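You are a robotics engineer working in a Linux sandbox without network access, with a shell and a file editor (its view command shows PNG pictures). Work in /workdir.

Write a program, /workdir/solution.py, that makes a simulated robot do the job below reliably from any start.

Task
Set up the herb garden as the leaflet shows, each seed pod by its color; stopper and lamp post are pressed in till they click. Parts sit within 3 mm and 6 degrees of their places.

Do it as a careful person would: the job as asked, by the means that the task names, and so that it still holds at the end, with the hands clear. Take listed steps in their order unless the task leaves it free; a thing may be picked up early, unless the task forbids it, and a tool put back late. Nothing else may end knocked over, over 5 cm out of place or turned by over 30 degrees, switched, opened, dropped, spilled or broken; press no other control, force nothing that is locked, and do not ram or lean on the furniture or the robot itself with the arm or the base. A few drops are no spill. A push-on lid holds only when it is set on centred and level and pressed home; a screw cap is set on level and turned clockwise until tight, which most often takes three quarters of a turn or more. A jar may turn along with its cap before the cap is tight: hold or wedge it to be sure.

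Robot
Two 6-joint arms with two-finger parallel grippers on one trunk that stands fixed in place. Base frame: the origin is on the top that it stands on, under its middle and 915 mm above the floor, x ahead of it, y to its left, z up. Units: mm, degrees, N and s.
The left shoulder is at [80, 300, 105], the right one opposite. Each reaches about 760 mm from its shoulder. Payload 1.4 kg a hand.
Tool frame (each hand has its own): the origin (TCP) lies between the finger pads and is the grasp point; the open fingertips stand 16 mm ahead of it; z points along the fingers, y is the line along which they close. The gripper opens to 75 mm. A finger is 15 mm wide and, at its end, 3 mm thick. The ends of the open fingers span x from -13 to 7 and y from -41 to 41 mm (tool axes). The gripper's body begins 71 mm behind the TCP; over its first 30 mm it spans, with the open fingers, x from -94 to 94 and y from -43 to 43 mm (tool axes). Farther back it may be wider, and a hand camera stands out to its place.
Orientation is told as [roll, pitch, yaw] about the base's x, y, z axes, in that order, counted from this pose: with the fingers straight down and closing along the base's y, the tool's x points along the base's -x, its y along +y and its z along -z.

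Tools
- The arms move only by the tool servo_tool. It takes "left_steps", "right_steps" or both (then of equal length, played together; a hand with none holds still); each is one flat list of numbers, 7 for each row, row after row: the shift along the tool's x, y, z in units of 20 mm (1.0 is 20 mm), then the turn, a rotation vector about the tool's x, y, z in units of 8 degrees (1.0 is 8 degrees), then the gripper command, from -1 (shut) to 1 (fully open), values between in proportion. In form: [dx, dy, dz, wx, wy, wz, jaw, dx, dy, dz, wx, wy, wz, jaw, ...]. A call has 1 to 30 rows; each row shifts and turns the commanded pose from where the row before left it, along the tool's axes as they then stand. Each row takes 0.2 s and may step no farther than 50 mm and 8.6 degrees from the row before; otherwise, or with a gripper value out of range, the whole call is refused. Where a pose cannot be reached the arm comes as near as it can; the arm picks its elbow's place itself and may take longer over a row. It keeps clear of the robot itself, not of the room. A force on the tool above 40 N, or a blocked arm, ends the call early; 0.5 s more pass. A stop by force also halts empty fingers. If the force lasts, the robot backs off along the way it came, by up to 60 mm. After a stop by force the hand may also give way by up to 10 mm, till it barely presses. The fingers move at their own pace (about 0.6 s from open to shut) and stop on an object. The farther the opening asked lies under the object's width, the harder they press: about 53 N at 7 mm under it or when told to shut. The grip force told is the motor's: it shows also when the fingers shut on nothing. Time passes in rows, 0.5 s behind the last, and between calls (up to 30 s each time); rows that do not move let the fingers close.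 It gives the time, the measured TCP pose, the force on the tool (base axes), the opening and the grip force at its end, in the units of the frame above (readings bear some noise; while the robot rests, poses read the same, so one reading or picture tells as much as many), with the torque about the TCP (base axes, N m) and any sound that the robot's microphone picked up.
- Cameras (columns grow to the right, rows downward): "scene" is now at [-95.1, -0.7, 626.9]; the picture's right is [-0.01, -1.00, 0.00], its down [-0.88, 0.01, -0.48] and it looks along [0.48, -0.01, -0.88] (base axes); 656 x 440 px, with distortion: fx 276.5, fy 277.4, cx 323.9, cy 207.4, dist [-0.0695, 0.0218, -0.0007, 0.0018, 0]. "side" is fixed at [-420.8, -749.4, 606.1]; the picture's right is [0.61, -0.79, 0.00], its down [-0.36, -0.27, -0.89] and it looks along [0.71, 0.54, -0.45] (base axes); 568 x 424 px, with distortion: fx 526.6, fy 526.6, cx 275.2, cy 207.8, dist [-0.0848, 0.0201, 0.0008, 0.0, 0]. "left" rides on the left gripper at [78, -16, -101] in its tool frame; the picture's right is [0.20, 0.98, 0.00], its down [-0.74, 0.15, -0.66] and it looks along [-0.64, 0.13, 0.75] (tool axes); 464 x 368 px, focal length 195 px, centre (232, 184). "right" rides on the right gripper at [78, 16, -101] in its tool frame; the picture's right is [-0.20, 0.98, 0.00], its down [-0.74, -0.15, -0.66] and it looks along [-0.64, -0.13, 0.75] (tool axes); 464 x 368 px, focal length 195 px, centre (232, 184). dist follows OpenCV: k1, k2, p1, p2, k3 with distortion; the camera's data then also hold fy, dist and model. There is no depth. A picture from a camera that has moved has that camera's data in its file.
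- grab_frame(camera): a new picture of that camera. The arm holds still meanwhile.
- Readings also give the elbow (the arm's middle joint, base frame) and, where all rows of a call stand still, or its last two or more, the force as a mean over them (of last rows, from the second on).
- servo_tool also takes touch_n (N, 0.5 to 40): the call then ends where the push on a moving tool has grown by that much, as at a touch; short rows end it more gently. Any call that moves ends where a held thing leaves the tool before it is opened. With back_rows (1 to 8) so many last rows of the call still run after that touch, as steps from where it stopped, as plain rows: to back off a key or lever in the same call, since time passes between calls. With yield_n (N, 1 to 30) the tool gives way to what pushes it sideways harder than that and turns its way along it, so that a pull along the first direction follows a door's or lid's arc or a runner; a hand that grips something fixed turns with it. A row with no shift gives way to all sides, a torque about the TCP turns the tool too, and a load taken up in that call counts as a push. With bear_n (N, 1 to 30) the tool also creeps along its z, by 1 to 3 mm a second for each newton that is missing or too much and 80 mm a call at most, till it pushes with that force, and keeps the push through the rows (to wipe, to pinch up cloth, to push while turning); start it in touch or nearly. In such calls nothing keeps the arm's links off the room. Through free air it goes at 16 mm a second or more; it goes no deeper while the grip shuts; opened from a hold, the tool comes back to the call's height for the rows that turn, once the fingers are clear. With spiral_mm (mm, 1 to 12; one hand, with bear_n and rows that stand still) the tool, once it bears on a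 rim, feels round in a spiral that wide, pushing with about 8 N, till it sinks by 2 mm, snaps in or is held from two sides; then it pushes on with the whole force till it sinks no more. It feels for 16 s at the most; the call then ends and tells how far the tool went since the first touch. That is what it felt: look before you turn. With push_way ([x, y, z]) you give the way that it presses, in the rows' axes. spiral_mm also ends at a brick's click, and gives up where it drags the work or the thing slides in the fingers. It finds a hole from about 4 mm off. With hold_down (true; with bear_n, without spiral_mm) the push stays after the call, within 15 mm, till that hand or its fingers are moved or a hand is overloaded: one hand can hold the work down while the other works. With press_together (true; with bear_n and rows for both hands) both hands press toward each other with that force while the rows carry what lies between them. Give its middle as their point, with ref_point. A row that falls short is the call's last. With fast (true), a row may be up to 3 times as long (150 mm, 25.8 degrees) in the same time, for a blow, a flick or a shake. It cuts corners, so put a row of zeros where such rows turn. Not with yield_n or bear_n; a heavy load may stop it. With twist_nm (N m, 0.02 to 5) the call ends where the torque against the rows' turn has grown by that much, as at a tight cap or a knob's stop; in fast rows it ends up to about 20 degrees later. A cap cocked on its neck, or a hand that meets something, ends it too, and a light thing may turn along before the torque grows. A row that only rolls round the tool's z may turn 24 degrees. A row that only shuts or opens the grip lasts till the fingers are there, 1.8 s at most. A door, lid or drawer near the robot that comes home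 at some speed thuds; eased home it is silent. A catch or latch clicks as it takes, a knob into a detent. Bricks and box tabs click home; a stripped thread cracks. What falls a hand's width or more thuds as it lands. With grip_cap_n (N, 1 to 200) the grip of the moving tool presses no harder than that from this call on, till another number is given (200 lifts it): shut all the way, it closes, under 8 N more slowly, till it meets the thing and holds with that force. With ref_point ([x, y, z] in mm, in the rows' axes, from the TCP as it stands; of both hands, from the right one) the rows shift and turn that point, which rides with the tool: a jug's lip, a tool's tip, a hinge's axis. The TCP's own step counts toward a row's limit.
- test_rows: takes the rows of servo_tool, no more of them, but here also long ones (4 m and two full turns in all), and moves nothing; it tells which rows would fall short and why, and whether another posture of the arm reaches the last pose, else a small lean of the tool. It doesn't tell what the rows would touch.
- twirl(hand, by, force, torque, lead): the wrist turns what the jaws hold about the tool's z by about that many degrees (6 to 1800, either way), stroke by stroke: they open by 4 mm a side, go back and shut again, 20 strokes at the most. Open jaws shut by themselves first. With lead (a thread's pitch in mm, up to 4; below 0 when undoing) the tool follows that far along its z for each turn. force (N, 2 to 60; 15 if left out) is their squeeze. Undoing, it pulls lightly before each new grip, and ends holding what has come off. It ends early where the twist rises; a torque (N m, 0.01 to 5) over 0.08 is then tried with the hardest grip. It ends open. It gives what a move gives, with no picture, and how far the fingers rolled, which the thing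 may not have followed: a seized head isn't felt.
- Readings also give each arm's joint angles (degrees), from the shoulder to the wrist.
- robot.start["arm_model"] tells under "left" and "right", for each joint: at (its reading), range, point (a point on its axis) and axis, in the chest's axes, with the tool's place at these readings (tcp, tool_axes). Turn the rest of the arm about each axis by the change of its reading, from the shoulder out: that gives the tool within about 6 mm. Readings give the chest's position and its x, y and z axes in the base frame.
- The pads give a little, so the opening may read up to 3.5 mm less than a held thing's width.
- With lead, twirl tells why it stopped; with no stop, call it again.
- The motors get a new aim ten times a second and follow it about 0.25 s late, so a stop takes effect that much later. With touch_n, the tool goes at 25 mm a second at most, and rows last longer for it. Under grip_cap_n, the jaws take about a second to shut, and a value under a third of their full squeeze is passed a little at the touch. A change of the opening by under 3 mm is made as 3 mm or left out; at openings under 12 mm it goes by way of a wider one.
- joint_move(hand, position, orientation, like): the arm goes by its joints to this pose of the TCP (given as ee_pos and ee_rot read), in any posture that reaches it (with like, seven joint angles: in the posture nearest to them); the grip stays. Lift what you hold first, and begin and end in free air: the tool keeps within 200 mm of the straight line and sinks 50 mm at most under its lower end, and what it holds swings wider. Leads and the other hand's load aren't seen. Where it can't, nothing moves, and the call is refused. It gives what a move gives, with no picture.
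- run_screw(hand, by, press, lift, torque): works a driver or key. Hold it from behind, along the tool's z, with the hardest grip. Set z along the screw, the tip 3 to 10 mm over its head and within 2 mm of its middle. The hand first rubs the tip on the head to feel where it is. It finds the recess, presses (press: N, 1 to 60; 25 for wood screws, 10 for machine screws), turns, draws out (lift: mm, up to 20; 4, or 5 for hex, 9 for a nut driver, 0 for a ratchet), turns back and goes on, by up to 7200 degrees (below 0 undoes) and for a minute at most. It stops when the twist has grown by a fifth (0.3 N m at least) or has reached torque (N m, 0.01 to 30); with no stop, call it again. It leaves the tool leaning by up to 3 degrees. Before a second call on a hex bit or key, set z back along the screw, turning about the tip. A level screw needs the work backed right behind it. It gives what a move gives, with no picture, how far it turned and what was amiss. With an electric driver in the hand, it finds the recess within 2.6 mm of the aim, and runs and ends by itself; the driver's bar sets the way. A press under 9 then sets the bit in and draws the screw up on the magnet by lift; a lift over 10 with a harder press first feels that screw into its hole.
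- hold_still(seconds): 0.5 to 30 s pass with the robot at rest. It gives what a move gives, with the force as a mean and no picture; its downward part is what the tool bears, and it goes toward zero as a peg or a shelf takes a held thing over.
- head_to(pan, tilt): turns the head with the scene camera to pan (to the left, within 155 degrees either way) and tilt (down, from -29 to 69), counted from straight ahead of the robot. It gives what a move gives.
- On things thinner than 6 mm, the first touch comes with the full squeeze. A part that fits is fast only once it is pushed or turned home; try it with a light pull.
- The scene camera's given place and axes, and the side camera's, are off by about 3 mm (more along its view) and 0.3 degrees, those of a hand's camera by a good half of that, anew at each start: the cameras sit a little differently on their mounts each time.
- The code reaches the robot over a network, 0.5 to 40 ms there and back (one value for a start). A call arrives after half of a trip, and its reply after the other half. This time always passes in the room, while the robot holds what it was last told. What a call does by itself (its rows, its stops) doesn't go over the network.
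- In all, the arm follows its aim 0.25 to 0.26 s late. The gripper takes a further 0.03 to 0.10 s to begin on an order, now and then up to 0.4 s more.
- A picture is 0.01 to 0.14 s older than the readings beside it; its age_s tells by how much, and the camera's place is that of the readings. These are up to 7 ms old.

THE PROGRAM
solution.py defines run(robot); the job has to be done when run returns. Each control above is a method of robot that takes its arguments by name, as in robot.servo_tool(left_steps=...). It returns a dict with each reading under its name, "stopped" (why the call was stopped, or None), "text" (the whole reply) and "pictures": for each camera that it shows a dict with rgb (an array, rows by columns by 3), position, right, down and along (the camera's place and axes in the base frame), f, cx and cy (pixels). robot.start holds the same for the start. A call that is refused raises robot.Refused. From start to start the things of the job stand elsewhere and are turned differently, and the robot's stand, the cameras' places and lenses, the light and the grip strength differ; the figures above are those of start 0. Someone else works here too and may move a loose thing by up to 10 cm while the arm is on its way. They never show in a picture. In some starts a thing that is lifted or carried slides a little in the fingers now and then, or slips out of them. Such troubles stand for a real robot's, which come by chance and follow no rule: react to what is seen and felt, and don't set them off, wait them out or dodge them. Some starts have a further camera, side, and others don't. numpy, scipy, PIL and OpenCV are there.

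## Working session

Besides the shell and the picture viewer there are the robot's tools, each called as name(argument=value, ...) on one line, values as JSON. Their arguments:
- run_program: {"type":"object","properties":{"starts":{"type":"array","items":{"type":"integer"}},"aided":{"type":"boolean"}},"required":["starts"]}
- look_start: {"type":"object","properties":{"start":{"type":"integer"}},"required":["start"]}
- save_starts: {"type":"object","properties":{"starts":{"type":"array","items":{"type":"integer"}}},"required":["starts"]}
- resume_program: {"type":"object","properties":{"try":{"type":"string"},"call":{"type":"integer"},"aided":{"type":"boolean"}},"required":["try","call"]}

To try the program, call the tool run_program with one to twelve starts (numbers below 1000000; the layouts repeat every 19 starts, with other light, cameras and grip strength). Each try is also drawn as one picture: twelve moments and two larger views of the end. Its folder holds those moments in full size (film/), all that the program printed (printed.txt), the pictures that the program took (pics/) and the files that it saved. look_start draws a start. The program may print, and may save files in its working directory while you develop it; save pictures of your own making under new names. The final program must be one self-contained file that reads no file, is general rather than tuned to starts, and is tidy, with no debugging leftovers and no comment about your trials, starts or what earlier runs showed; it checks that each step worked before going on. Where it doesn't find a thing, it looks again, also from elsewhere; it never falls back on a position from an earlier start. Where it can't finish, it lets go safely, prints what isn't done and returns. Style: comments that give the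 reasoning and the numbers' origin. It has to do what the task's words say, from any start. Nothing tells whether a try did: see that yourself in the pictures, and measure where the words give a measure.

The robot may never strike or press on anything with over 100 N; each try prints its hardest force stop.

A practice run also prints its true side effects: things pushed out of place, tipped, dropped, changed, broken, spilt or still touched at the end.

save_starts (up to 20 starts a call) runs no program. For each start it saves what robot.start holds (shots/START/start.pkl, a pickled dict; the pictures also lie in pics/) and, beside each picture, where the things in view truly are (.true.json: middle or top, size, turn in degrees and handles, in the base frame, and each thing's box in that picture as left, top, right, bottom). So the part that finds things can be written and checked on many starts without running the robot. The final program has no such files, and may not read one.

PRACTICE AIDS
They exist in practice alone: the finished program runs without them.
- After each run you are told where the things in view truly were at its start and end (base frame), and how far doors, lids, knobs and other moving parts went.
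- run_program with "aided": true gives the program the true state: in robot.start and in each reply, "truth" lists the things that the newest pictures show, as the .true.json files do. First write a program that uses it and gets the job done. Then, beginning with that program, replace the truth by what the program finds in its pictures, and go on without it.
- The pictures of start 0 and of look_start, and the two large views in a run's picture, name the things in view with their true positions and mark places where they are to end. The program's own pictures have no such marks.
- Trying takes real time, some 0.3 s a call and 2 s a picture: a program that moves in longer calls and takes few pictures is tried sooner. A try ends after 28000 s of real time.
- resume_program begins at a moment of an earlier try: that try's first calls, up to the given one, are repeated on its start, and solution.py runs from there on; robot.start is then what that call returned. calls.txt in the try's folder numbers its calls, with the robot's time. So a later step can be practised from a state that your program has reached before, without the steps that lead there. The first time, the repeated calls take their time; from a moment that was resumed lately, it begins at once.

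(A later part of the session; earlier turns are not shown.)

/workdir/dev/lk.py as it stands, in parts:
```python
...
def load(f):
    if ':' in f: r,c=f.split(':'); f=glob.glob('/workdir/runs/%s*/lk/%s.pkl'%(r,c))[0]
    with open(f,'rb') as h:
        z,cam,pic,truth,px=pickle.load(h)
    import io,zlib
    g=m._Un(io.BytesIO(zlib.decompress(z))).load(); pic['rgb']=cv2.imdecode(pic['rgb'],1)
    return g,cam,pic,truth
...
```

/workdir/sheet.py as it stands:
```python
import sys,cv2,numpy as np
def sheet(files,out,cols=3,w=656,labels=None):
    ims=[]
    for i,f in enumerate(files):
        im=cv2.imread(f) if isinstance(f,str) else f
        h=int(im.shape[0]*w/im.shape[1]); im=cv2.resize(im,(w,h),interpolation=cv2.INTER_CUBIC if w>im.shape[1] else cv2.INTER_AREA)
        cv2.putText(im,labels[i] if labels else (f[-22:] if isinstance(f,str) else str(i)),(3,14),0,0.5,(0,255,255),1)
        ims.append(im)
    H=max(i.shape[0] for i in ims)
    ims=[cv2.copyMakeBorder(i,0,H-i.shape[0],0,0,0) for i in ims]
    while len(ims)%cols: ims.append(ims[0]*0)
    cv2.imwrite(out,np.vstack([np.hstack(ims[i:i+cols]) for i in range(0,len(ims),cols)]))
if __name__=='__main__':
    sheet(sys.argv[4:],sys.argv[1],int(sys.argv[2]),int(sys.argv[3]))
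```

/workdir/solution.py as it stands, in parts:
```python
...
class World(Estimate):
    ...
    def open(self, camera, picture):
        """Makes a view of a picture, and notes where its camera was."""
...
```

run_program(starts=[312,313,314,315,316,317,318,319,320,321,322,323])

```text
start 312: the program ran to its end; ended at 1147 s after 563 calls; force stops 0; side effects: none; picture: runs/053_start312/film.png
truly, at the start (base frame, mm): herb garden tank middle [314.0, 30.0, 38.0], turned -104.0 degrees; water pump middle [345.0, 238.0, 32.0], turned -89.0 degrees; pod deck middle [230.0, 336.0, 21.0], turned -89.0 degrees; basil seed pod middle [253.0, -424.0, 33.0], turned -88.0 degrees; clear dome middle [312.0, -302.0, 23.0], turned -88.0 degrees; chili seed pod middle [257.0, -544.0, 33.0], turned -88.0 degrees; clear dome middle [314.0, -362.0, 23.0], turned -88.0 degrees; dill seed pod middle [249.0, -304.0, 33.0], turned -88.0 degrees; clear dome middle [316.0, -422.0, 23.0], turned -88.0 degrees; thyme seed pod middle [251.0, -364.0, 33.0], turned -88.0 degrees; clear dome middle [318.0, -482.0, 23.0], turned -88.0 degrees; mint seed pod middle [255.0, -484.0, 33.0], turned -88.0 degrees; clear dome middle [320.0, -542.0, 23.0], turned -88.0 degrees; orange dipstick middle [343.0, 378.0, 42.0], turned -89.0 degrees; grow lamp hood middle [424.0, -419.0, 26.0], turned -88.0 degrees; teal filler stopper middle [344.0, 313.0, 21.0], turned -89.0 degrees
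truly, at the end (base frame, mm): herb garden tank middle [298.0, 29.0, 38.0], turned -87.0 degrees; water pump middle [315.0, 29.0, 31.0], turned -87.0 degrees; pod deck middle [286.0, 27.0, 78.0], turned -87.0 degrees; basil seed pod middle [253.0, 96.0, 61.0], turned -88.0 degrees; clear dome middle [309.0, 74.0, 90.0], turned -43.0 degrees; chili seed pod middle [255.0, 26.0, 61.0], turned -62.0 degrees; clear dome middle [313.0, -16.0, 90.0], turned -15.0 degrees; dill seed pod middle [259.0, -44.0, 61.0], turned -82.0 degrees; clear dome middle [253.0, 97.0, 90.0], turned 2.0 degrees; thyme seed pod middle [309.0, 73.0, 61.0], turned -89.0 degrees; clear dome middle [255.0, 26.0, 90.0], turned 18.0 degrees; mint seed pod middle [313.0, -16.0, 61.0], turned -77.0 degrees; clear dome middle [259.0, -44.0, 90.0], turned 1.0 degrees; orange dipstick middle [334.0, -59.0, 54.0], turned 103.0 degrees; grow lamp hood middle [321.0, 30.0, 212.0], turned -88.0 degrees; teal filler stopper middle [325.0, 117.0, 76.0], turned -132.0 degrees

start 313: the program ran to its end; ended at 1034 s after 530 calls; force stops 0; side effects: none; picture: runs/053_start313/film.png
truly, at the start (base frame, mm): herb garden tank middle [288.0, 17.0, 38.0], turned -55.0 degrees; water pump middle [360.0, 246.0, 32.0], turned -94.0 degrees; pod deck middle [254.0, 354.0, 21.0], turned -94.0 degrees; basil seed pod middle [258.0, -419.0, 33.0], turned -87.0 degrees; clear dome middle [314.0, -296.0, 23.0], turned -87.0 degrees; chili seed pod middle [265.0, -539.0, 33.0], turned -87.0 degrees; clear dome middle [318.0, -356.0, 23.0], turned -87.0 degrees; dill seed pod middle [251.0, -299.0, 33.0], turned -87.0 degrees; clear dome middle [321.0, -415.0, 23.0], turned -87.0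 degrees; thyme seed pod middle [255.0, -359.0, 33.0], turned -87.0 degrees; clear dome middle [324.0, -475.0, 23.0], turned -87.0 degrees; mint seed pod middle [262.0, -479.0, 33.0], turned -87.0 degrees; clear dome middle [328.0, -535.0, 23.0], turned -87.0 degrees; orange dipstick middle [371.0, 385.0, 42.0], turned -94.0 degrees; grow lamp hood middle [428.0, -409.0, 26.0], turned -87.0 degrees; teal filler stopper middle [366.0, 321.0, 21.0], turned -94.0 degrees
truly, at the end (base frame, mm): herb garden tank middle [296.0, 16.0, 38.0], turned -78.0 degrees; water pump middle [314.0, 20.0, 31.0], turned -79.0 degrees; pod deck middle [283.0, 13.0, 78.0], turned -78.0 degrees; basil seed pod middle [239.0, 75.0, 61.0], turned -78.0 degrees; clear dome middle [298.0, 61.0, 90.0], turned -33.0 degrees; chili seed pod middle [253.0, 6.0, 61.0], turned -82.0 degrees; clear dome middle [317.0, -26.0, 90.0], turned -33.0 degrees; dill seed pod middle [268.0, -62.0, 61.0], turned -78.0 degrees; clear dome middle [239.0, 76.0, 90.0], turned 12.0 degrees; thyme seed pod middle [299.0, 62.0, 61.0], turned -78.0 degrees; clear dome middle [253.0, 7.0, 90.0], turned -4.0 degrees; mint seed pod middle [317.0, -26.0, 61.0], turned -91.0 degrees; clear dome middle [268.0, -62.0, 90.0], turned 12.0 degrees; orange dipstick middle [344.0, -64.0, 54.0], turned 172.0 degrees; grow lamp hood middle [318.0, 21.0, 212.0], turned -79.0 degrees; teal filler stopper middle [308.0, 108.0, 76.0], turned 161.0 degrees

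start 314: the program ran to its end; ended at 1010 s after 511 calls; force stops 0; side effects: none; picture: runs/053_start314/film.png
truly, at the start (base frame, mm): herb garden tank middle [306.0, 53.0, 38.0], turned -91.0 degrees; water pump middle [383.0, 239.0, 32.0], turned -90.0 degrees; pod deck middle [269.0, 339.0, 21.0], turned -90.0 degrees; basil seed pod middle [254.0, -431.0, 33.0], turned -85.0 degrees; clear dome middle [305.0, -306.0, 23.0], turned -85.0 degrees; chili seed pod middle [265.0, -550.0, 33.0], turned -85.0 degrees; clear dome middle [311.0, -365.0, 23.0], turned -85.0 degrees; dill seed pod middle [243.0, -311.0, 33.0], turned -85.0 degrees; clear dome middle [316.0, -425.0, 23.0], turned -85.0 degrees; thyme seed pod middle [248.0, -371.0, 33.0], turned -85.0 degrees; clear dome middle [322.0, -485.0, 23.0], turned -85.0 degrees; mint seed pod middle [259.0, -491.0, 33.0], turned -85.0 degrees; clear dome middle [327.0, -545.0, 23.0], turned -85.0 degrees; orange dipstick middle [383.0, 379.0, 42.0], turned -90.0 degrees; grow lamp hood middle [423.0, -415.0, 26.0], turned -85.0 degrees; teal filler stopper middle [383.0, 314.0, 21.0], turned -90.0 degrees
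truly, at the end (base frame, mm): herb garden tank middle [297.0, 50.0, 38.0], turned -80.0 degrees; water pump middle [315.0, 53.0, 31.0], turned -80.0 degrees; pod deck middle [285.0, 47.0, 78.0], turned -80.0 degrees; basil seed pod middle [243.0, 111.0, 61.0], turned -85.0 degrees; clear dome middle [303.0, 96.0, 90.0], turned -35.0 degrees; chili seed pod middle [255.0, 42.0, 61.0], turned -80.0 degrees; clear dome middle [317.0, 6.0, 90.0], turned -20.0 degrees; dill seed pod middle [267.0, -27.0, 61.0], turned -81.0 degrees; clear dome middle [243.0, 110.0, 90.0], turned 9.0 degrees; thyme seed pod middle [303.0, 96.0, 61.0], turned -80.0 degrees; clear dome middle [254.0, 43.0, 90.0], turned 9.0 degrees; mint seed pod middle [317.0, 7.0, 61.0], turned -80.0 degrees; clear dome middle [267.0, -27.0, 90.0], turned 10.0 degrees; orange dipstick middle [343.0, -32.0, 54.0], turned -140.0 degrees; grow lamp hood middle [320.0, 54.0, 212.0], turned -81.0 degrees; teal filler stopper middle [313.0, 142.0, 76.0], turned 146.0 degrees

start 315: the program ran to its end; ended at 1093 s after 548 calls; force stops 0; side effects: none; picture: runs/053_start315/film.png
truly, at the start (base frame, mm): herb garden tank middle [324.0, 38.0, 38.0], turned -96.0 degrees; water pump middle [332.0, 238.0, 32.0], turned -98.0 degrees; pod deck middle [234.0, 354.0, 21.0], turned -98.0 degrees; basil seed pod middle [241.0, -413.0, 33.0], turned -94.0 degrees; clear dome middle [313.0, -299.0, 23.0], turned -94.0 degrees; chili seed pod middle [232.0, -533.0, 33.0], turned -94.0 degrees; clear dome middle [308.0, -358.0, 23.0], turned -94.0 degrees; dill seed pod middle [250.0, -294.0, 33.0], turned -94.0 degrees; clear dome middle [304.0, -418.0, 23.0], turned -94.0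 degrees; thyme seed pod middle [246.0, -353.0, 33.0], turned -94.0 degrees; clear dome middle [299.0, -478.0, 23.0], turned -94.0 degrees; mint seed pod middle [236.0, -473.0, 33.0], turned -94.0 degrees; clear dome middle [294.0, -538.0, 23.0], turned -94.0 degrees; orange dipstick middle [352.0, 376.0, 42.0], turned -98.0 degrees; grow lamp hood middle [411.0, -426.0, 26.0], turned -94.0 degrees; teal filler stopper middle [343.0, 312.0, 21.0], turned -98.0 degrees
truly, at the end (base frame, mm): herb garden tank middle [312.0, 33.0, 38.0], turned -87.0 degrees; water pump middle [329.0, 34.0, 31.0], turned -87.0 degrees; pod deck middle [300.0, 31.0, 78.0], turned -87.0 degrees; basil seed pod middle [266.0, 100.0, 61.0], turned -95.0 degrees; clear dome middle [323.0, 78.0, 90.0], turned -25.0 degrees; chili seed pod middle [269.0, 30.0, 61.0], turned -75.0 degrees; clear dome middle [328.0, -12.0, 90.0], turned -28.0 degrees; dill seed pod middle [273.0, -40.0, 61.0], turned -84.0 degrees; clear dome middle [266.0, 99.0, 90.0], turned -36.0 degrees; thyme seed pod middle [324.0, 78.0, 61.0], turned -74.0 degrees; clear dome middle [269.0, 31.0, 90.0], turned 17.0 degrees; mint seed pod middle [328.0, -12.0, 61.0], turned -96.0 degrees; clear dome middle [273.0, -40.0, 90.0], turned 2.0 degrees; orange dipstick middle [347.0, -54.0, 54.0], turned -56.0 degrees; grow lamp hood middle [335.0, 33.0, 212.0], turned -87.0 degrees; teal filler stopper middle [339.0, 121.0, 76.0], turned -132.0 degrees

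start 316: the program ran to its end; ended at 783 s after 155 calls; force stops 0; side effects: none; picture: runs/053_start316/film.png
truly, at the start (base frame, mm): herb garden tank middle [274.0, 44.0, 38.0], turned -98.0 degrees; water pump middle [373.0, 252.0, 32.0], turned -91.0 degrees; pod deck middle [261.0, 354.0, 21.0], turned -91.0 degrees; basil seed pod middle [240.0, -426.0, 33.0], turned -86.0 degrees; clear dome middle [296.0, -303.0, 23.0], turned -86.0 degrees; chili seed pod middle [248.0, -546.0, 33.0], turned -86.0 degrees; clear dome middle [300.0, -363.0, 23.0], turned -86.0 degrees; dill seed pod middle [233.0, -307.0, 33.0], turned -86.0 degrees; clear dome middle [303.0, -423.0, 23.0], turned -86.0 degrees; thyme seed pod middle [237.0, -367.0, 33.0], turned -86.0 degrees; clear dome middle [307.0, -482.0, 23.0], turned -86.0 degrees; mint seed pod middle [244.0, -486.0, 33.0], turned -86.0 degrees; clear dome middle [311.0, -542.0, 23.0], turned -86.0 degrees; orange dipstick middle [376.0, 392.0, 42.0], turned -91.0 degrees; grow lamp hood middle [411.0, -416.0, 26.0], turned -86.0 degrees; teal filler stopper middle [375.0, 327.0, 21.0], turned -91.0 degrees
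truly, at the end (base frame, mm): herb garden tank middle [274.0, 43.0, 38.0], turned -98.0 degrees; water pump middle [292.0, 40.0, 31.0], turned -98.0 degrees; pod deck middle [261.0, 354.0, 21.0], turned -91.0 degrees; basil seed pod middle [240.0, -426.0, 33.0], turned -86.0 degrees; clear dome middle [296.0, -303.0, 23.0], turned -86.0 degrees; chili seed pod middle [248.0, -546.0, 33.0], turned -86.0 degrees; clear dome middle [300.0, -363.0, 23.0], turned -86.0 degrees; dill seed pod middle [233.0, -307.0, 33.0], turned -86.0 degrees; clear dome middle [303.0, -423.0, 23.0], turned -86.0 degrees; thyme seed pod middle [237.0, -367.0, 33.0], turned -86.0 degrees; clear dome middle [307.0, -482.0, 23.0], turned -86.0 degrees; mint seed pod middle [244.0, -486.0, 33.0], turned -86.0 degrees; clear dome middle [311.0, -542.0, 23.0], turned -86.0 degrees; orange dipstick middle [376.0, 392.0, 42.0], turned -91.0 degrees; grow lamp hood middle [411.0, -416.0, 26.0], turned -86.0 degrees; teal filler stopper middle [375.0, 327.0, 21.0], turned -91.0 degrees
Trouble with the pump: it slipped out of the fingers
Trouble with the pump: the pump cannot be found
Trouble with the pump: the pump cannot be found
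Trouble with the pump: the pump cannot be found
Trouble with the pump: the pump cannot be found
Trouble with the pump: the pump cannot be found
Trouble with the pump: the pump cannot be found
Stopped, as seven attempts failed. Not done: pump, deck, dipstick, stopper, purple pod, blue pod, green pod, red pod, yellow pod, dome, dome, dome, dome, dome, post, hood.

start 317: the program ran to its end; ended at 1031 s after 525 calls; force stops 0; side effects: none; picture: runs/053_start317/film.png
truly, at the start (base frame, mm): herb garden tank middle [258.0, 47.0, 38.0], turned -95.0 degrees; water pump middle [373.0, 260.0, 32.0], turned -95.0 degrees; pod deck middle [268.0, 368.0, 21.0], turned -95.0 degrees; basil seed pod middle [263.0, -414.0, 33.0], turned -93.0 degrees; clear dome middle [333.0, -298.0, 23.0], turned -93.0 degrees; chili seed pod middle [256.0, -534.0, 33.0], turned -93.0 degrees; clear dome middle [329.0, -358.0, 23.0], turned -93.0 degrees; dill seed pod middle [270.0, -294.0, 33.0], turned -93.0 degrees; clear dome middle [325.0, -418.0, 23.0], turned -93.0 degrees; thyme seed pod middle [266.0, -354.0, 33.0], turned -93.0 degrees; clear dome middle [322.0, -478.0, 23.0], turned -93.0 degrees; mint seed pod middle [259.0, -474.0, 33.0], turned -93.0 degrees; clear dome middle [318.0, -538.0, 23.0], turned -93.0 degrees; orange dipstick middle [385.0, 399.0, 42.0], turned -95.0 degrees; grow lamp hood middle [433.0, -424.0, 26.0], turned -93.0 degrees; teal filler stopper middle [379.0, 334.0, 21.0], turned -95.0 degrees
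truly, at the end (base frame, mm): herb garden tank middle [250.0, 46.0, 38.0], turned -80.0 degrees; water pump middle [267.0, 48.0, 31.0], turned -80.0 degrees; pod deck middle [238.0, 43.0, 78.0], turned -80.0 degrees; basil seed pod middle [195.0, 106.0, 61.0], turned -70.0 degrees; clear dome middle [255.0, 92.0, 90.0], turned -34.0 degrees; chili seed pod middle [208.0, 38.0, 61.0], turned -80.0 degrees; clear dome middle [271.0, 4.0, 90.0], turned -34.0 degrees; dill seed pod middle [221.0, -31.0, 61.0], turned -81.0 degrees; clear dome middle [195.0, 107.0, 90.0], turned -5.0 degrees; thyme seed pod middle [255.0, 92.0, 61.0], turned -79.0 degrees; clear dome middle [209.0, 38.0, 90.0], turned 11.0 degrees; mint seed pod middle [271.0, 4.0, 61.0], turned -79.0 degrees; clear dome middle [221.0, -31.0, 90.0], turned 10.0 degrees; orange dipstick middle [297.0, -36.0, 54.0], turned -137.0 degrees; grow lamp hood middle [272.0, 50.0, 212.0], turned -80.0 degrees; teal filler stopper middle [265.0, 138.0, 76.0], turned 146.0 degrees

start 318: the program ran to its end; ended at 1088 s after 531 calls; force stops 0; side effects: none; picture: runs/053_start318/film.png
truly, at the start (base frame, mm): herb garden tank middle [319.0, 39.0, 38.0], turned -77.0 degrees; water pump middle [319.0, 255.0, 32.0], turned -108.0 degrees; pod deck middle [241.0, 385.0, 21.0], turned -108.0 degrees; basil seed pod middle [238.0, -434.0, 33.0], turned -88.0 degrees; clear dome middle [296.0, -312.0, 23.0], turned -88.0 degrees; chili seed pod middle [242.0, -554.0, 33.0], turned -88.0 degrees; clear dome middle [298.0, -372.0, 23.0], turned -88.0 degrees; dill seed pod middle [233.0, -314.0, 33.0], turned -88.0 degrees; clear dome middle [301.0, -432.0, 23.0], turned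 -88.0 degrees; thyme seed pod middle [235.0, -374.0, 33.0], turned -88.0 degrees; clear dome middle [303.0, -492.0, 23.0], turned -88.0 degrees; mint seed pod middle [240.0, -494.0, 33.0], turned -88.0 degrees; clear dome middle [305.0, -551.0, 23.0], turned -88.0 degrees; orange dipstick middle [361.0, 388.0, 42.0], turned -108.0 degrees; grow lamp hood middle [408.0, -427.0, 26.0], turned -88.0 degrees; teal filler stopper middle [342.0, 327.0, 21.0], turned -108.0 degrees
truly, at the end (base frame, mm): herb garden tank middle [321.0, 40.0, 38.0], turned -79.0 degrees; water pump middle [338.0, 43.0, 31.0], turned -79.0 degrees; pod deck middle [309.0, 37.0, 78.0], turned -79.0 degrees; basil seed pod middle [266.0, 99.0, 61.0], turned -57.0 degrees; clear dome middle [325.0, 86.0, 90.0], turned -33.0 degrees; chili seed pod middle [280.0, 31.0, 61.0], turned -55.0 degrees; clear dome middle [344.0, -1.0, 90.0], turned -33.0 degrees; dill seed pod middle [293.0, -37.0, 61.0], turned 63.0 degrees; clear dome middle [266.0, 99.0, 90.0], turned -14.0 degrees; thyme seed pod middle [326.0, 86.0, 61.0], turned -87.0 degrees; clear dome middle [280.0, 30.0, 90.0], turned 11.0 degrees; mint seed pod middle [343.0, -2.0, 61.0], turned -88.0 degrees; clear dome middle [294.0, -37.0, 90.0], turned 4.0 degrees; orange dipstick middle [368.0, -41.0, 54.0], turned -164.0 degrees; grow lamp hood middle [343.0, 44.0, 212.0], turned -79.0 degrees; teal filler stopper middle [336.0, 132.0, 76.0], turned -154.0 degrees

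start 319: the program ran to its end; ended at 1099 s after 576 calls; force stops 0; side effects: none; picture: runs/053_start319/film.png
truly, at the start (base frame, mm): herb garden tank middle [321.0, 32.0, 38.0], turned -102.0 degrees; water pump middle [374.0, 256.0, 32.0], turned -88.0 degrees; pod deck middle [256.0, 351.0, 21.0], turned -88.0 degrees; basil seed pod middle [246.0, -430.0, 33.0], turned -90.0 degrees; clear dome middle [311.0, -311.0, 23.0], turned -90.0 degrees; chili seed pod middle [245.0, -550.0, 33.0], turned -90.0 degrees; clear dome middle [310.0, -371.0, 23.0], turned -90.0 degrees; dill seed pod middle [248.0, -310.0, 33.0], turned -90.0 degrees; clear dome middle [309.0, -431.0, 23.0], turned -90.0 degrees; thyme seed pod middle [247.0, -370.0, 33.0], turned -90.0 degrees; clear dome middle [309.0, -491.0, 23.0], turned -90.0 degrees; mint seed pod middle [246.0, -490.0, 33.0], turned -90.0 degrees; clear dome middle [308.0, -551.0, 23.0], turned -90.0 degrees; orange dipstick middle [368.0, 395.0, 42.0], turned -88.0 degrees; grow lamp hood middle [417.0, -432.0, 26.0], turned -90.0 degrees; teal filler stopper middle [371.0, 331.0, 21.0], turned -88.0 degrees
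truly, at the end (base frame, mm): herb garden tank middle [315.0, 32.0, 38.0], turned -89.0 degrees; water pump middle [333.0, 33.0, 31.0], turned -90.0 degrees; pod deck middle [302.0, 31.0, 78.0], turned -89.0 degrees; basil seed pod middle [271.0, 100.0, 61.0], turned -97.0 degrees; clear dome middle [329.0, 78.0, 90.0], turned -34.0 degrees; chili seed pod middle [272.0, 30.0, 61.0], turned -83.0 degrees; clear dome middle [328.0, -14.0, 90.0], turned -30.0 degrees; dill seed pod middle [273.0, -40.0, 61.0], turned -91.0 degrees; clear dome middle [271.0, 99.0, 90.0], turned 1.0 degrees; thyme seed pod middle [328.0, 77.0, 61.0], turned -93.0 degrees; clear dome middle [272.0, 30.0, 90.0], turned 3.0 degrees; mint seed pod middle [329.0, -14.0, 61.0], turned -65.0 degrees; clear dome middle [272.0, -40.0, 90.0], turned 0.0 degrees; orange dipstick middle [348.0, -57.0, 54.0], turned -141.0 degrees; grow lamp hood middle [338.0, 33.0, 212.0], turned -90.0 degrees; teal filler stopper middle [345.0, 120.0, 76.0], turned 165.0 degrees

start 320: the program ran to its end; ended at 993 s after 503 calls; force stops 0; side effects: none; picture: runs/053_start320/film.png
truly, at the start (base frame, mm): herb garden tank middle [305.0, 48.0, 38.0], turned -91.0 degrees; water pump middle [324.0, 250.0, 32.0], turned -91.0 degrees; pod deck middle [212.0, 352.0, 21.0], turned -91.0 degrees; basil seed pod middle [260.0, -420.0, 33.0], turned -89.0 degrees; clear dome middle [321.0, -299.0, 23.0], turned -89.0 degrees; chili seed pod middle [262.0, -540.0, 33.0], turned -89.0 degrees; clear dome middle [322.0, -359.0, 23.0], turned -89.0 degrees; dill seed pod middle [258.0, -300.0, 33.0], turned -89.0 degrees; clear dome middle [323.0, -419.0, 23.0], turned -89.0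 degrees; thyme seed pod middle [259.0, -360.0, 33.0], turned -89.0 degrees; clear dome middle [324.0, -479.0, 23.0], turned -89.0 degrees; mint seed pod middle [261.0, -480.0, 33.0], turned -89.0 degrees; clear dome middle [325.0, -539.0, 23.0], turned -89.0 degrees; orange dipstick middle [327.0, 390.0, 42.0], turned -91.0 degrees; grow lamp hood middle [431.0, -418.0, 26.0], turned -89.0 degrees; teal filler stopper middle [326.0, 325.0, 21.0], turned -91.0 degrees
truly, at the end (base frame, mm): herb garden tank middle [294.0, 43.0, 38.0], turned -83.0 degrees; water pump middle [311.0, 45.0, 31.0], turned -83.0 degrees; pod deck middle [282.0, 42.0, 78.0], turned -83.0 degrees; basil seed pod middle [243.0, 108.0, 61.0], turned -82.0 degrees; clear dome middle [303.0, 90.0, 90.0], turned -35.0 degrees; chili seed pod middle [253.0, 38.0, 61.0], turned -83.0 degrees; clear dome middle [313.0, 1.0, 90.0], turned -35.0 degrees; dill seed pod middle [261.0, -31.0, 61.0], turned -79.0 degrees; clear dome middle [243.0, 108.0, 90.0], turned 6.0 degrees; thyme seed pod middle [303.0, 90.0, 61.0], turned -81.0 degrees; clear dome middle [253.0, 37.0, 90.0], turned 6.0 degrees; mint seed pod middle [313.0, 1.0, 61.0], turned -85.0 degrees; clear dome middle [262.0, -30.0, 90.0], turned 6.0 degrees; orange dipstick middle [337.0, -39.0, 54.0], turned 15.0 degrees; grow lamp hood middle [317.0, 47.0, 212.0], turned -83.0 degrees; teal filler stopper middle [314.0, 135.0, 76.0], turned -142.0 degrees

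start 321: the program ran to its end; ended at 1060 s after 520 calls; force stops 0; side effects: none; picture: runs/053_start321/film.png
truly, at the start (base frame, mm): herb garden tank middle [330.0, 44.0, 38.0], turned -86.0 degrees; water pump middle [366.0, 260.0, 32.0], turned -93.0 degrees; pod deck middle [258.0, 366.0, 21.0], turned -93.0 degrees; basil seed pod middle [249.0, -427.0, 33.0], turned -82.0 degrees; clear dome middle [294.0, -299.0, 23.0], turned -82.0 degrees; chili seed pod middle [266.0, -546.0, 33.0], turned -82.0 degrees; clear dome middle [303.0, -359.0, 23.0], turned -82.0 degrees; dill seed pod middle [232.0, -308.0, 33.0], turned -82.0 degrees; clear dome middle [312.0, -418.0, 23.0], turned -82.0 degrees; thyme seed pod middle [241.0, -368.0, 33.0], turned -82.0 degrees; clear dome middle [320.0, -477.0, 23.0], turned -82.0 degrees; mint seed pod middle [258.0, -486.0, 33.0], turned -82.0 degrees; clear dome middle [329.0, -537.0, 23.0], turned -82.0 degrees; orange dipstick middle [374.0, 399.0, 42.0], turned -93.0 degrees; grow lamp hood middle [418.0, -403.0, 26.0], turned -82.0 degrees; teal filler stopper middle [370.0, 334.0, 21.0], turned -93.0 degrees
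truly, at the end (base frame, mm): herb garden tank middle [324.0, 40.0, 38.0], turned -81.0 degrees; water pump middle [341.0, 44.0, 31.0], turned -81.0 degrees; pod deck middle [311.0, 38.0, 78.0], turned -81.0 degrees; basil seed pod middle [270.0, 103.0, 61.0], turned -71.0 degrees; clear dome middle [330.0, 87.0, 90.0], turned -36.0 degrees; chili seed pod middle [281.0, 34.0, 61.0], turned -88.0 degrees; clear dome middle [343.0, -2.0, 90.0], turned -21.0 degrees; dill seed pod middle [292.0, -35.0, 61.0], turned -60.0 degrees; clear dome middle [269.0, 103.0, 90.0], turned 9.0 degrees; thyme seed pod middle [329.0, 87.0, 61.0], turned -74.0 degrees; clear dome middle [281.0, 34.0, 90.0], turned 9.0 degrees; mint seed pod middle [343.0, -2.0, 61.0], turned -77.0 degrees; clear dome middle [291.0, -35.0, 90.0], turned 8.0 degrees; orange dipstick middle [368.0, -42.0, 54.0], turned -148.0 degrees; grow lamp hood middle [346.0, 45.0, 212.0], turned -82.0 degrees; teal filler stopper middle [340.0, 132.0, 76.0], turned 159.0 degrees

start 322: the program ran to its end; ended at 1083 s after 553 calls; force stops 0; side effects: none; picture: runs/053_start322/film.png
truly, at the start (base frame, mm): herb garden tank middle [298.0, 46.0, 38.0], turned -97.0 degrees; water pump middle [340.0, 245.0, 32.0], turned -95.0 degrees; pod deck middle [236.0, 355.0, 21.0], turned -95.0 degrees; basil seed pod middle [255.0, -430.0, 33.0], turned -90.0 degrees; clear dome middle [318.0, -310.0, 23.0], turned -90.0 degrees; chili seed pod middle [255.0, -550.0, 33.0], turned -90.0 degrees; clear dome middle [318.0, -370.0, 23.0], turned -90.0 degrees; dill seed pod middle [255.0, -310.0, 33.0], turned -90.0 degrees; clear dome middle [318.0, -430.0, 23.0], turned -90.0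 degrees; thyme seed pod middle [255.0, -370.0, 33.0], turned -90.0 degrees; clear dome middle [318.0, -490.0, 23.0], turned -90.0 degrees; mint seed pod middle [255.0, -490.0, 33.0], turned -90.0 degrees; clear dome middle [318.0, -550.0, 23.0], turned -90.0 degrees; orange dipstick middle [353.0, 384.0, 42.0], turned -95.0 degrees; grow lamp hood middle [425.0, -430.0, 26.0], turned -90.0 degrees; teal filler stopper middle [347.0, 319.0, 21.0], turned -95.0 degrees
truly, at the end (base frame, mm): herb garden tank middle [287.0, 41.0, 38.0], turned -83.0 degrees; water pump middle [303.0, 44.0, 31.0], turned -83.0 degrees; pod deck middle [273.0, 40.0, 78.0], turned -83.0 degrees; basil seed pod middle [234.0, 105.0, 61.0], turned -90.0 degrees; clear dome middle [293.0, 86.0, 90.0], turned -43.0 degrees; chili seed pod middle [243.0, 36.0, 61.0], turned -70.0 degrees; clear dome middle [304.0, -3.0, 90.0], turned -36.0 degrees; dill seed pod middle [252.0, -33.0, 61.0], turned -88.0 degrees; clear dome middle [234.0, 106.0, 90.0], turned 7.0 degrees; thyme seed pod middle [293.0, 87.0, 61.0], turned -76.0 degrees; clear dome middle [242.0, 36.0, 90.0], turned 1.0 degrees; mint seed pod middle [304.0, -2.0, 61.0], turned -92.0 degrees; clear dome middle [252.0, -33.0, 90.0], turned 6.0 degrees; orange dipstick middle [328.0, -42.0, 54.0], turned 105.0 degrees; grow lamp hood middle [309.0, 45.0, 212.0], turned -83.0 degrees; teal filler stopper middle [306.0, 133.0, 76.0], turned -142.0 degrees

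start 323: the program ran to its end; ended at 1093 s after 546 calls; force stops 0; side effects: none; picture: runs/053_start323/film.png
truly, at the start (base frame, mm): herb garden tank middle [320.0, 60.0, 38.0], turned -88.0 degrees; water pump middle [352.0, 261.0, 32.0], turned -96.0 degrees; pod deck middle [248.0, 371.0, 21.0], turned -96.0 degrees; basil seed pod middle [262.0, -426.0, 33.0], turned -87.0 degrees; clear dome middle [319.0, -303.0, 23.0], turned -87.0 degrees; chili seed pod middle [268.0, -546.0, 33.0], turned -87.0 degrees; clear dome middle [322.0, -363.0, 23.0], turned -87.0 degrees; dill seed pod middle [256.0, -307.0, 33.0], turned -87.0 degrees; clear dome middle [325.0, -423.0, 23.0], turned -87.0 degrees; thyme seed pod middle [259.0, -366.0, 33.0], turned -87.0 degrees; clear dome middle [328.0, -483.0, 23.0], turned -87.0 degrees; mint seed pod middle [265.0, -486.0, 33.0], turned -87.0 degrees; clear dome middle [331.0, -543.0, 23.0], turned -87.0 degrees; orange dipstick middle [366.0, 400.0, 42.0], turned -96.0 degrees; grow lamp hood middle [432.0, -418.0, 26.0], turned -87.0 degrees; teal filler stopper middle [359.0, 335.0, 21.0], turned -96.0 degrees
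truly, at the end (base frame, mm): herb garden tank middle [313.0, 56.0, 38.0], turned -76.0 degrees; water pump middle [330.0, 60.0, 31.0], turned -76.0 degrees; pod deck middle [300.0, 53.0, 78.0], turned -76.0 degrees; basil seed pod middle [254.0, 113.0, 61.0], turned -24.0 degrees; clear dome middle [315.0, 102.0, 90.0], turned -31.0 degrees; chili seed pod middle [271.0, 45.0, 61.0], turned 0.0 degrees; clear dome middle [337.0, 16.0, 90.0], turned -37.0 degrees; dill seed pod middle [289.0, -22.0, 61.0], turned -78.0 degrees; clear dome middle [254.0, 113.0, 90.0], turned 14.0 degrees; thyme seed pod middle [315.0, 102.0, 61.0], turned -67.0 degrees; clear dome middle [272.0, 45.0, 90.0], turned 0.0 degrees; mint seed pod middle [337.0, 16.0, 61.0], turned -83.0 degrees; clear dome middle [290.0, -22.0, 90.0], turned 1.0 degrees; orange dipstick middle [365.0, -22.0, 54.0], turned 99.0 degrees; grow lamp hood middle [335.0, 62.0, 212.0], turned -76.0 degrees; teal filler stopper middle [321.0, 149.0, 76.0], turned -120.0 degrees
```

```bash
cd /workdir; ls runs/053_start312 runs/053_start312/film; ls runs/053_start312/pics | tail -5; for d in runs/053_*; do echo $d snaps $(grep -c -i 'snap\|click' $d/calls.txt) printed: $(wc -l < $d/printed.txt); done; tail -3 runs/053_start312/calls.txt | cut -c1-250; cat dev/pl.py dev/raw.py
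```

```text
runs/053_start312:
calls.txt
film
film.png
pics
printed.txt
solution.py

runs/053_start312/film:
00_0s.png
01_33s.png
02_88s.png
03_131s.png
04_187s.png
05_267s.png
06_417s.png
07_573s.png
08_713s.png
09_836s.png
10_1032s.png
11_1147s.png
607_right.png
611_left.json
611_left.png
612_right.json
612_right.png
runs/053_start312 snaps 0 printed: 0
runs/053_start313 snaps 0 printed: 0
runs/053_start314 snaps 0 printed: 0
runs/053_start315 snaps 0 printed: 0
runs/053_start316 snaps 0 printed: 8
runs/053_start317 snaps 0 printed: 0
runs/053_start318 snaps 0 printed: 0
runs/053_start319 snaps 0 printed: 0
runs/053_start320 snaps 0 printed: 0
runs/053_start321 snaps 0 printed: 0
runs/053_start322 snaps 0 printed: 0
runs/053_start323 snaps 0 printed: 0
561 1138.6 s servo_tool
562 1145.1 s servo_tool
563 1146.5 s servo_tool
# lists the pictures of an unaided run from the first dome on
import glob,json,os,sys
fs=sorted(glob.glob('/workdir/runs/%s/pics/*.json'%sys.argv[1]))
a,b=int(sys.argv[2]),int(sys.argv[3])
for f in fs:
    n=int(os.path.basename(f)[:3])
    if a<=n<=b:
        j=json.load(open(f)); p=j['position']; print('%s %d,%d,%.1f'%(os.path.basename(f)[:5],p[0],p[1],p[2]),end=' | ')
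print()
# raw.py RUN cols width x0,y0,x1,y1 calls...   (pictures of an unaided run)
import sys,cv2,glob,os,numpy as np
sys.path[:0]=['/workdir']
from sheet import sheet
if os.path.exists('/workdir/v/a.png'): os.remove('/workdir/v/a.png')
b=[float(v) for v in sys.argv[4].split(',')];ims=[];L=[];run=sys.argv[1]
for c in sys.argv[5:]:
    if ':' in c: run,c=c.split(':')
    f=sorted(glob.glob('/workdir/runs/%s/pics/%03d_*.png'%(run,int(c))))[0]; L.append(os.path.basename(f)[:-4])
    im=cv2.resize(cv2.imread(f),None,fx=4,fy=4,interpolation=cv2.INTER_CUBIC)
    if 'scene' not in f: im=im[::-1,::-1]
    H,W=im.shape[:2];ims.append(im[int(b[1]*H):int(b[3]*H),int(b[0]*W):int(b[2]*W)].copy())
sheet(ims,'/workdir/v/a.png',int(sys.argv[2]),int(sys.argv[3]),L)
```

View /workdir/runs/053_start316/film.png

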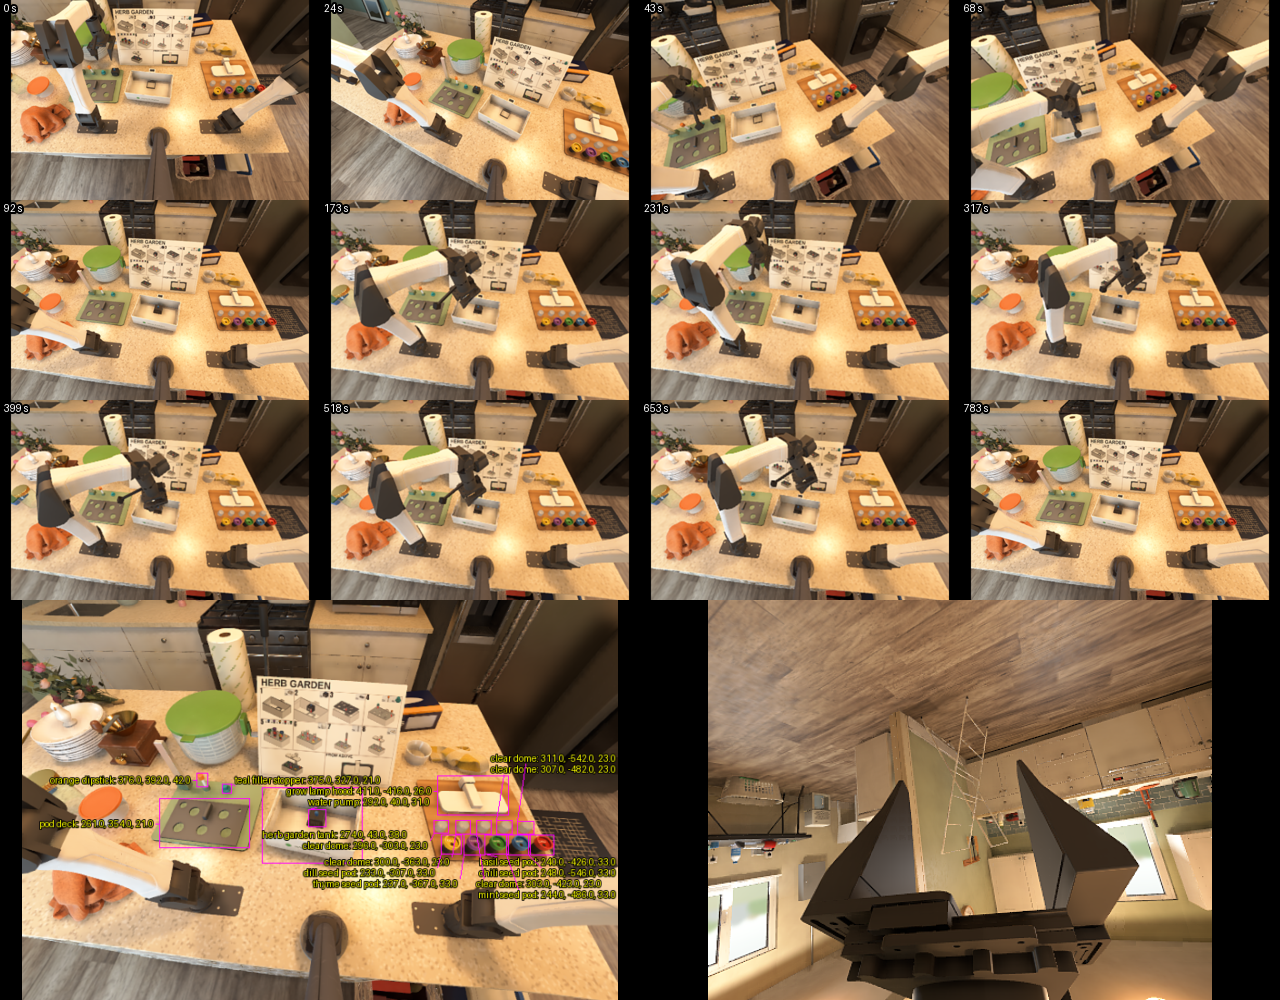

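```bash
cd /workdir && cmp solution.py runs/053_start312/solution.py && echo same program && cat > dev/t105.py <<'E'
import glob,json,os,cv2,numpy as np
mid={312:(286,27),313:(283,13),314:(285,47),315:(300,31),317:(238,43),318:(309,37),319:(302,31),320:(282,42),321:(311,38),322:(273,40),323:(300,53)}
tiles=[]
for s,c in mid.items():
    js=[(f,json.load(open(f))) for f in sorted(glob.glob('runs/053_start%d/pics/*_right.json'%s)+glob.glob('runs/053_start%d/pics/*_left.json'%s))]
    post=[i for i,(f,j) in enumerate(js) if 'left' in f and j['position'][1]>330 and i>len(js)*.6]
    end=post[0]
    cand=[(f,j) for f,j in js[:end] if 'right' in f][-5:]
    P=np.array([*c,90.])
    def uv(j):
        d=P-j['position']; z=d@j['along']; return np.array([j['cx']+j['f']*(d@j['right'])/z,j['cy']+j['f']*(d@j['down'])/z]),z
    for f,j in (cand[0],cand[-1]):
        u,z=uv(j); w=int(np.clip(j['f']*230/z,200,330))
        im=cv2.getRectSubPix(cv2.imread(f[:-4]+'png'),(w,int(w*.62)),tuple(map(float,u)))
        im=cv2.resize(im[::-1,::-1],(640,397),interpolation=cv2.INTER_CUBIC); cv2.putText(im,'%d %s'%(s,os.path.basename(f)[:3]),(4,22),0,.8,(0,0,255),2); tiles.append(im)
tiles+= [tiles[0]*0]*2
for k in range(3): cv2.imwrite('v/d%d.png'%k,np.vstack([np.hstack(tiles[i:i+2]) for i in range(8*k,8*k+8,2)]))
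E
python dev/t105.py && ls -la v/d?.png
```

```text
same program
-rw-r--r-- 1 agent agent 2276883 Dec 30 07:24 v/d0.png
-rw-r--r-- 1 agent agent 2519025 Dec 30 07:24 v/d1.png
-rw-r--r-- 1 agent agent 1770420 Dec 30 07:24 v/d2.png
```

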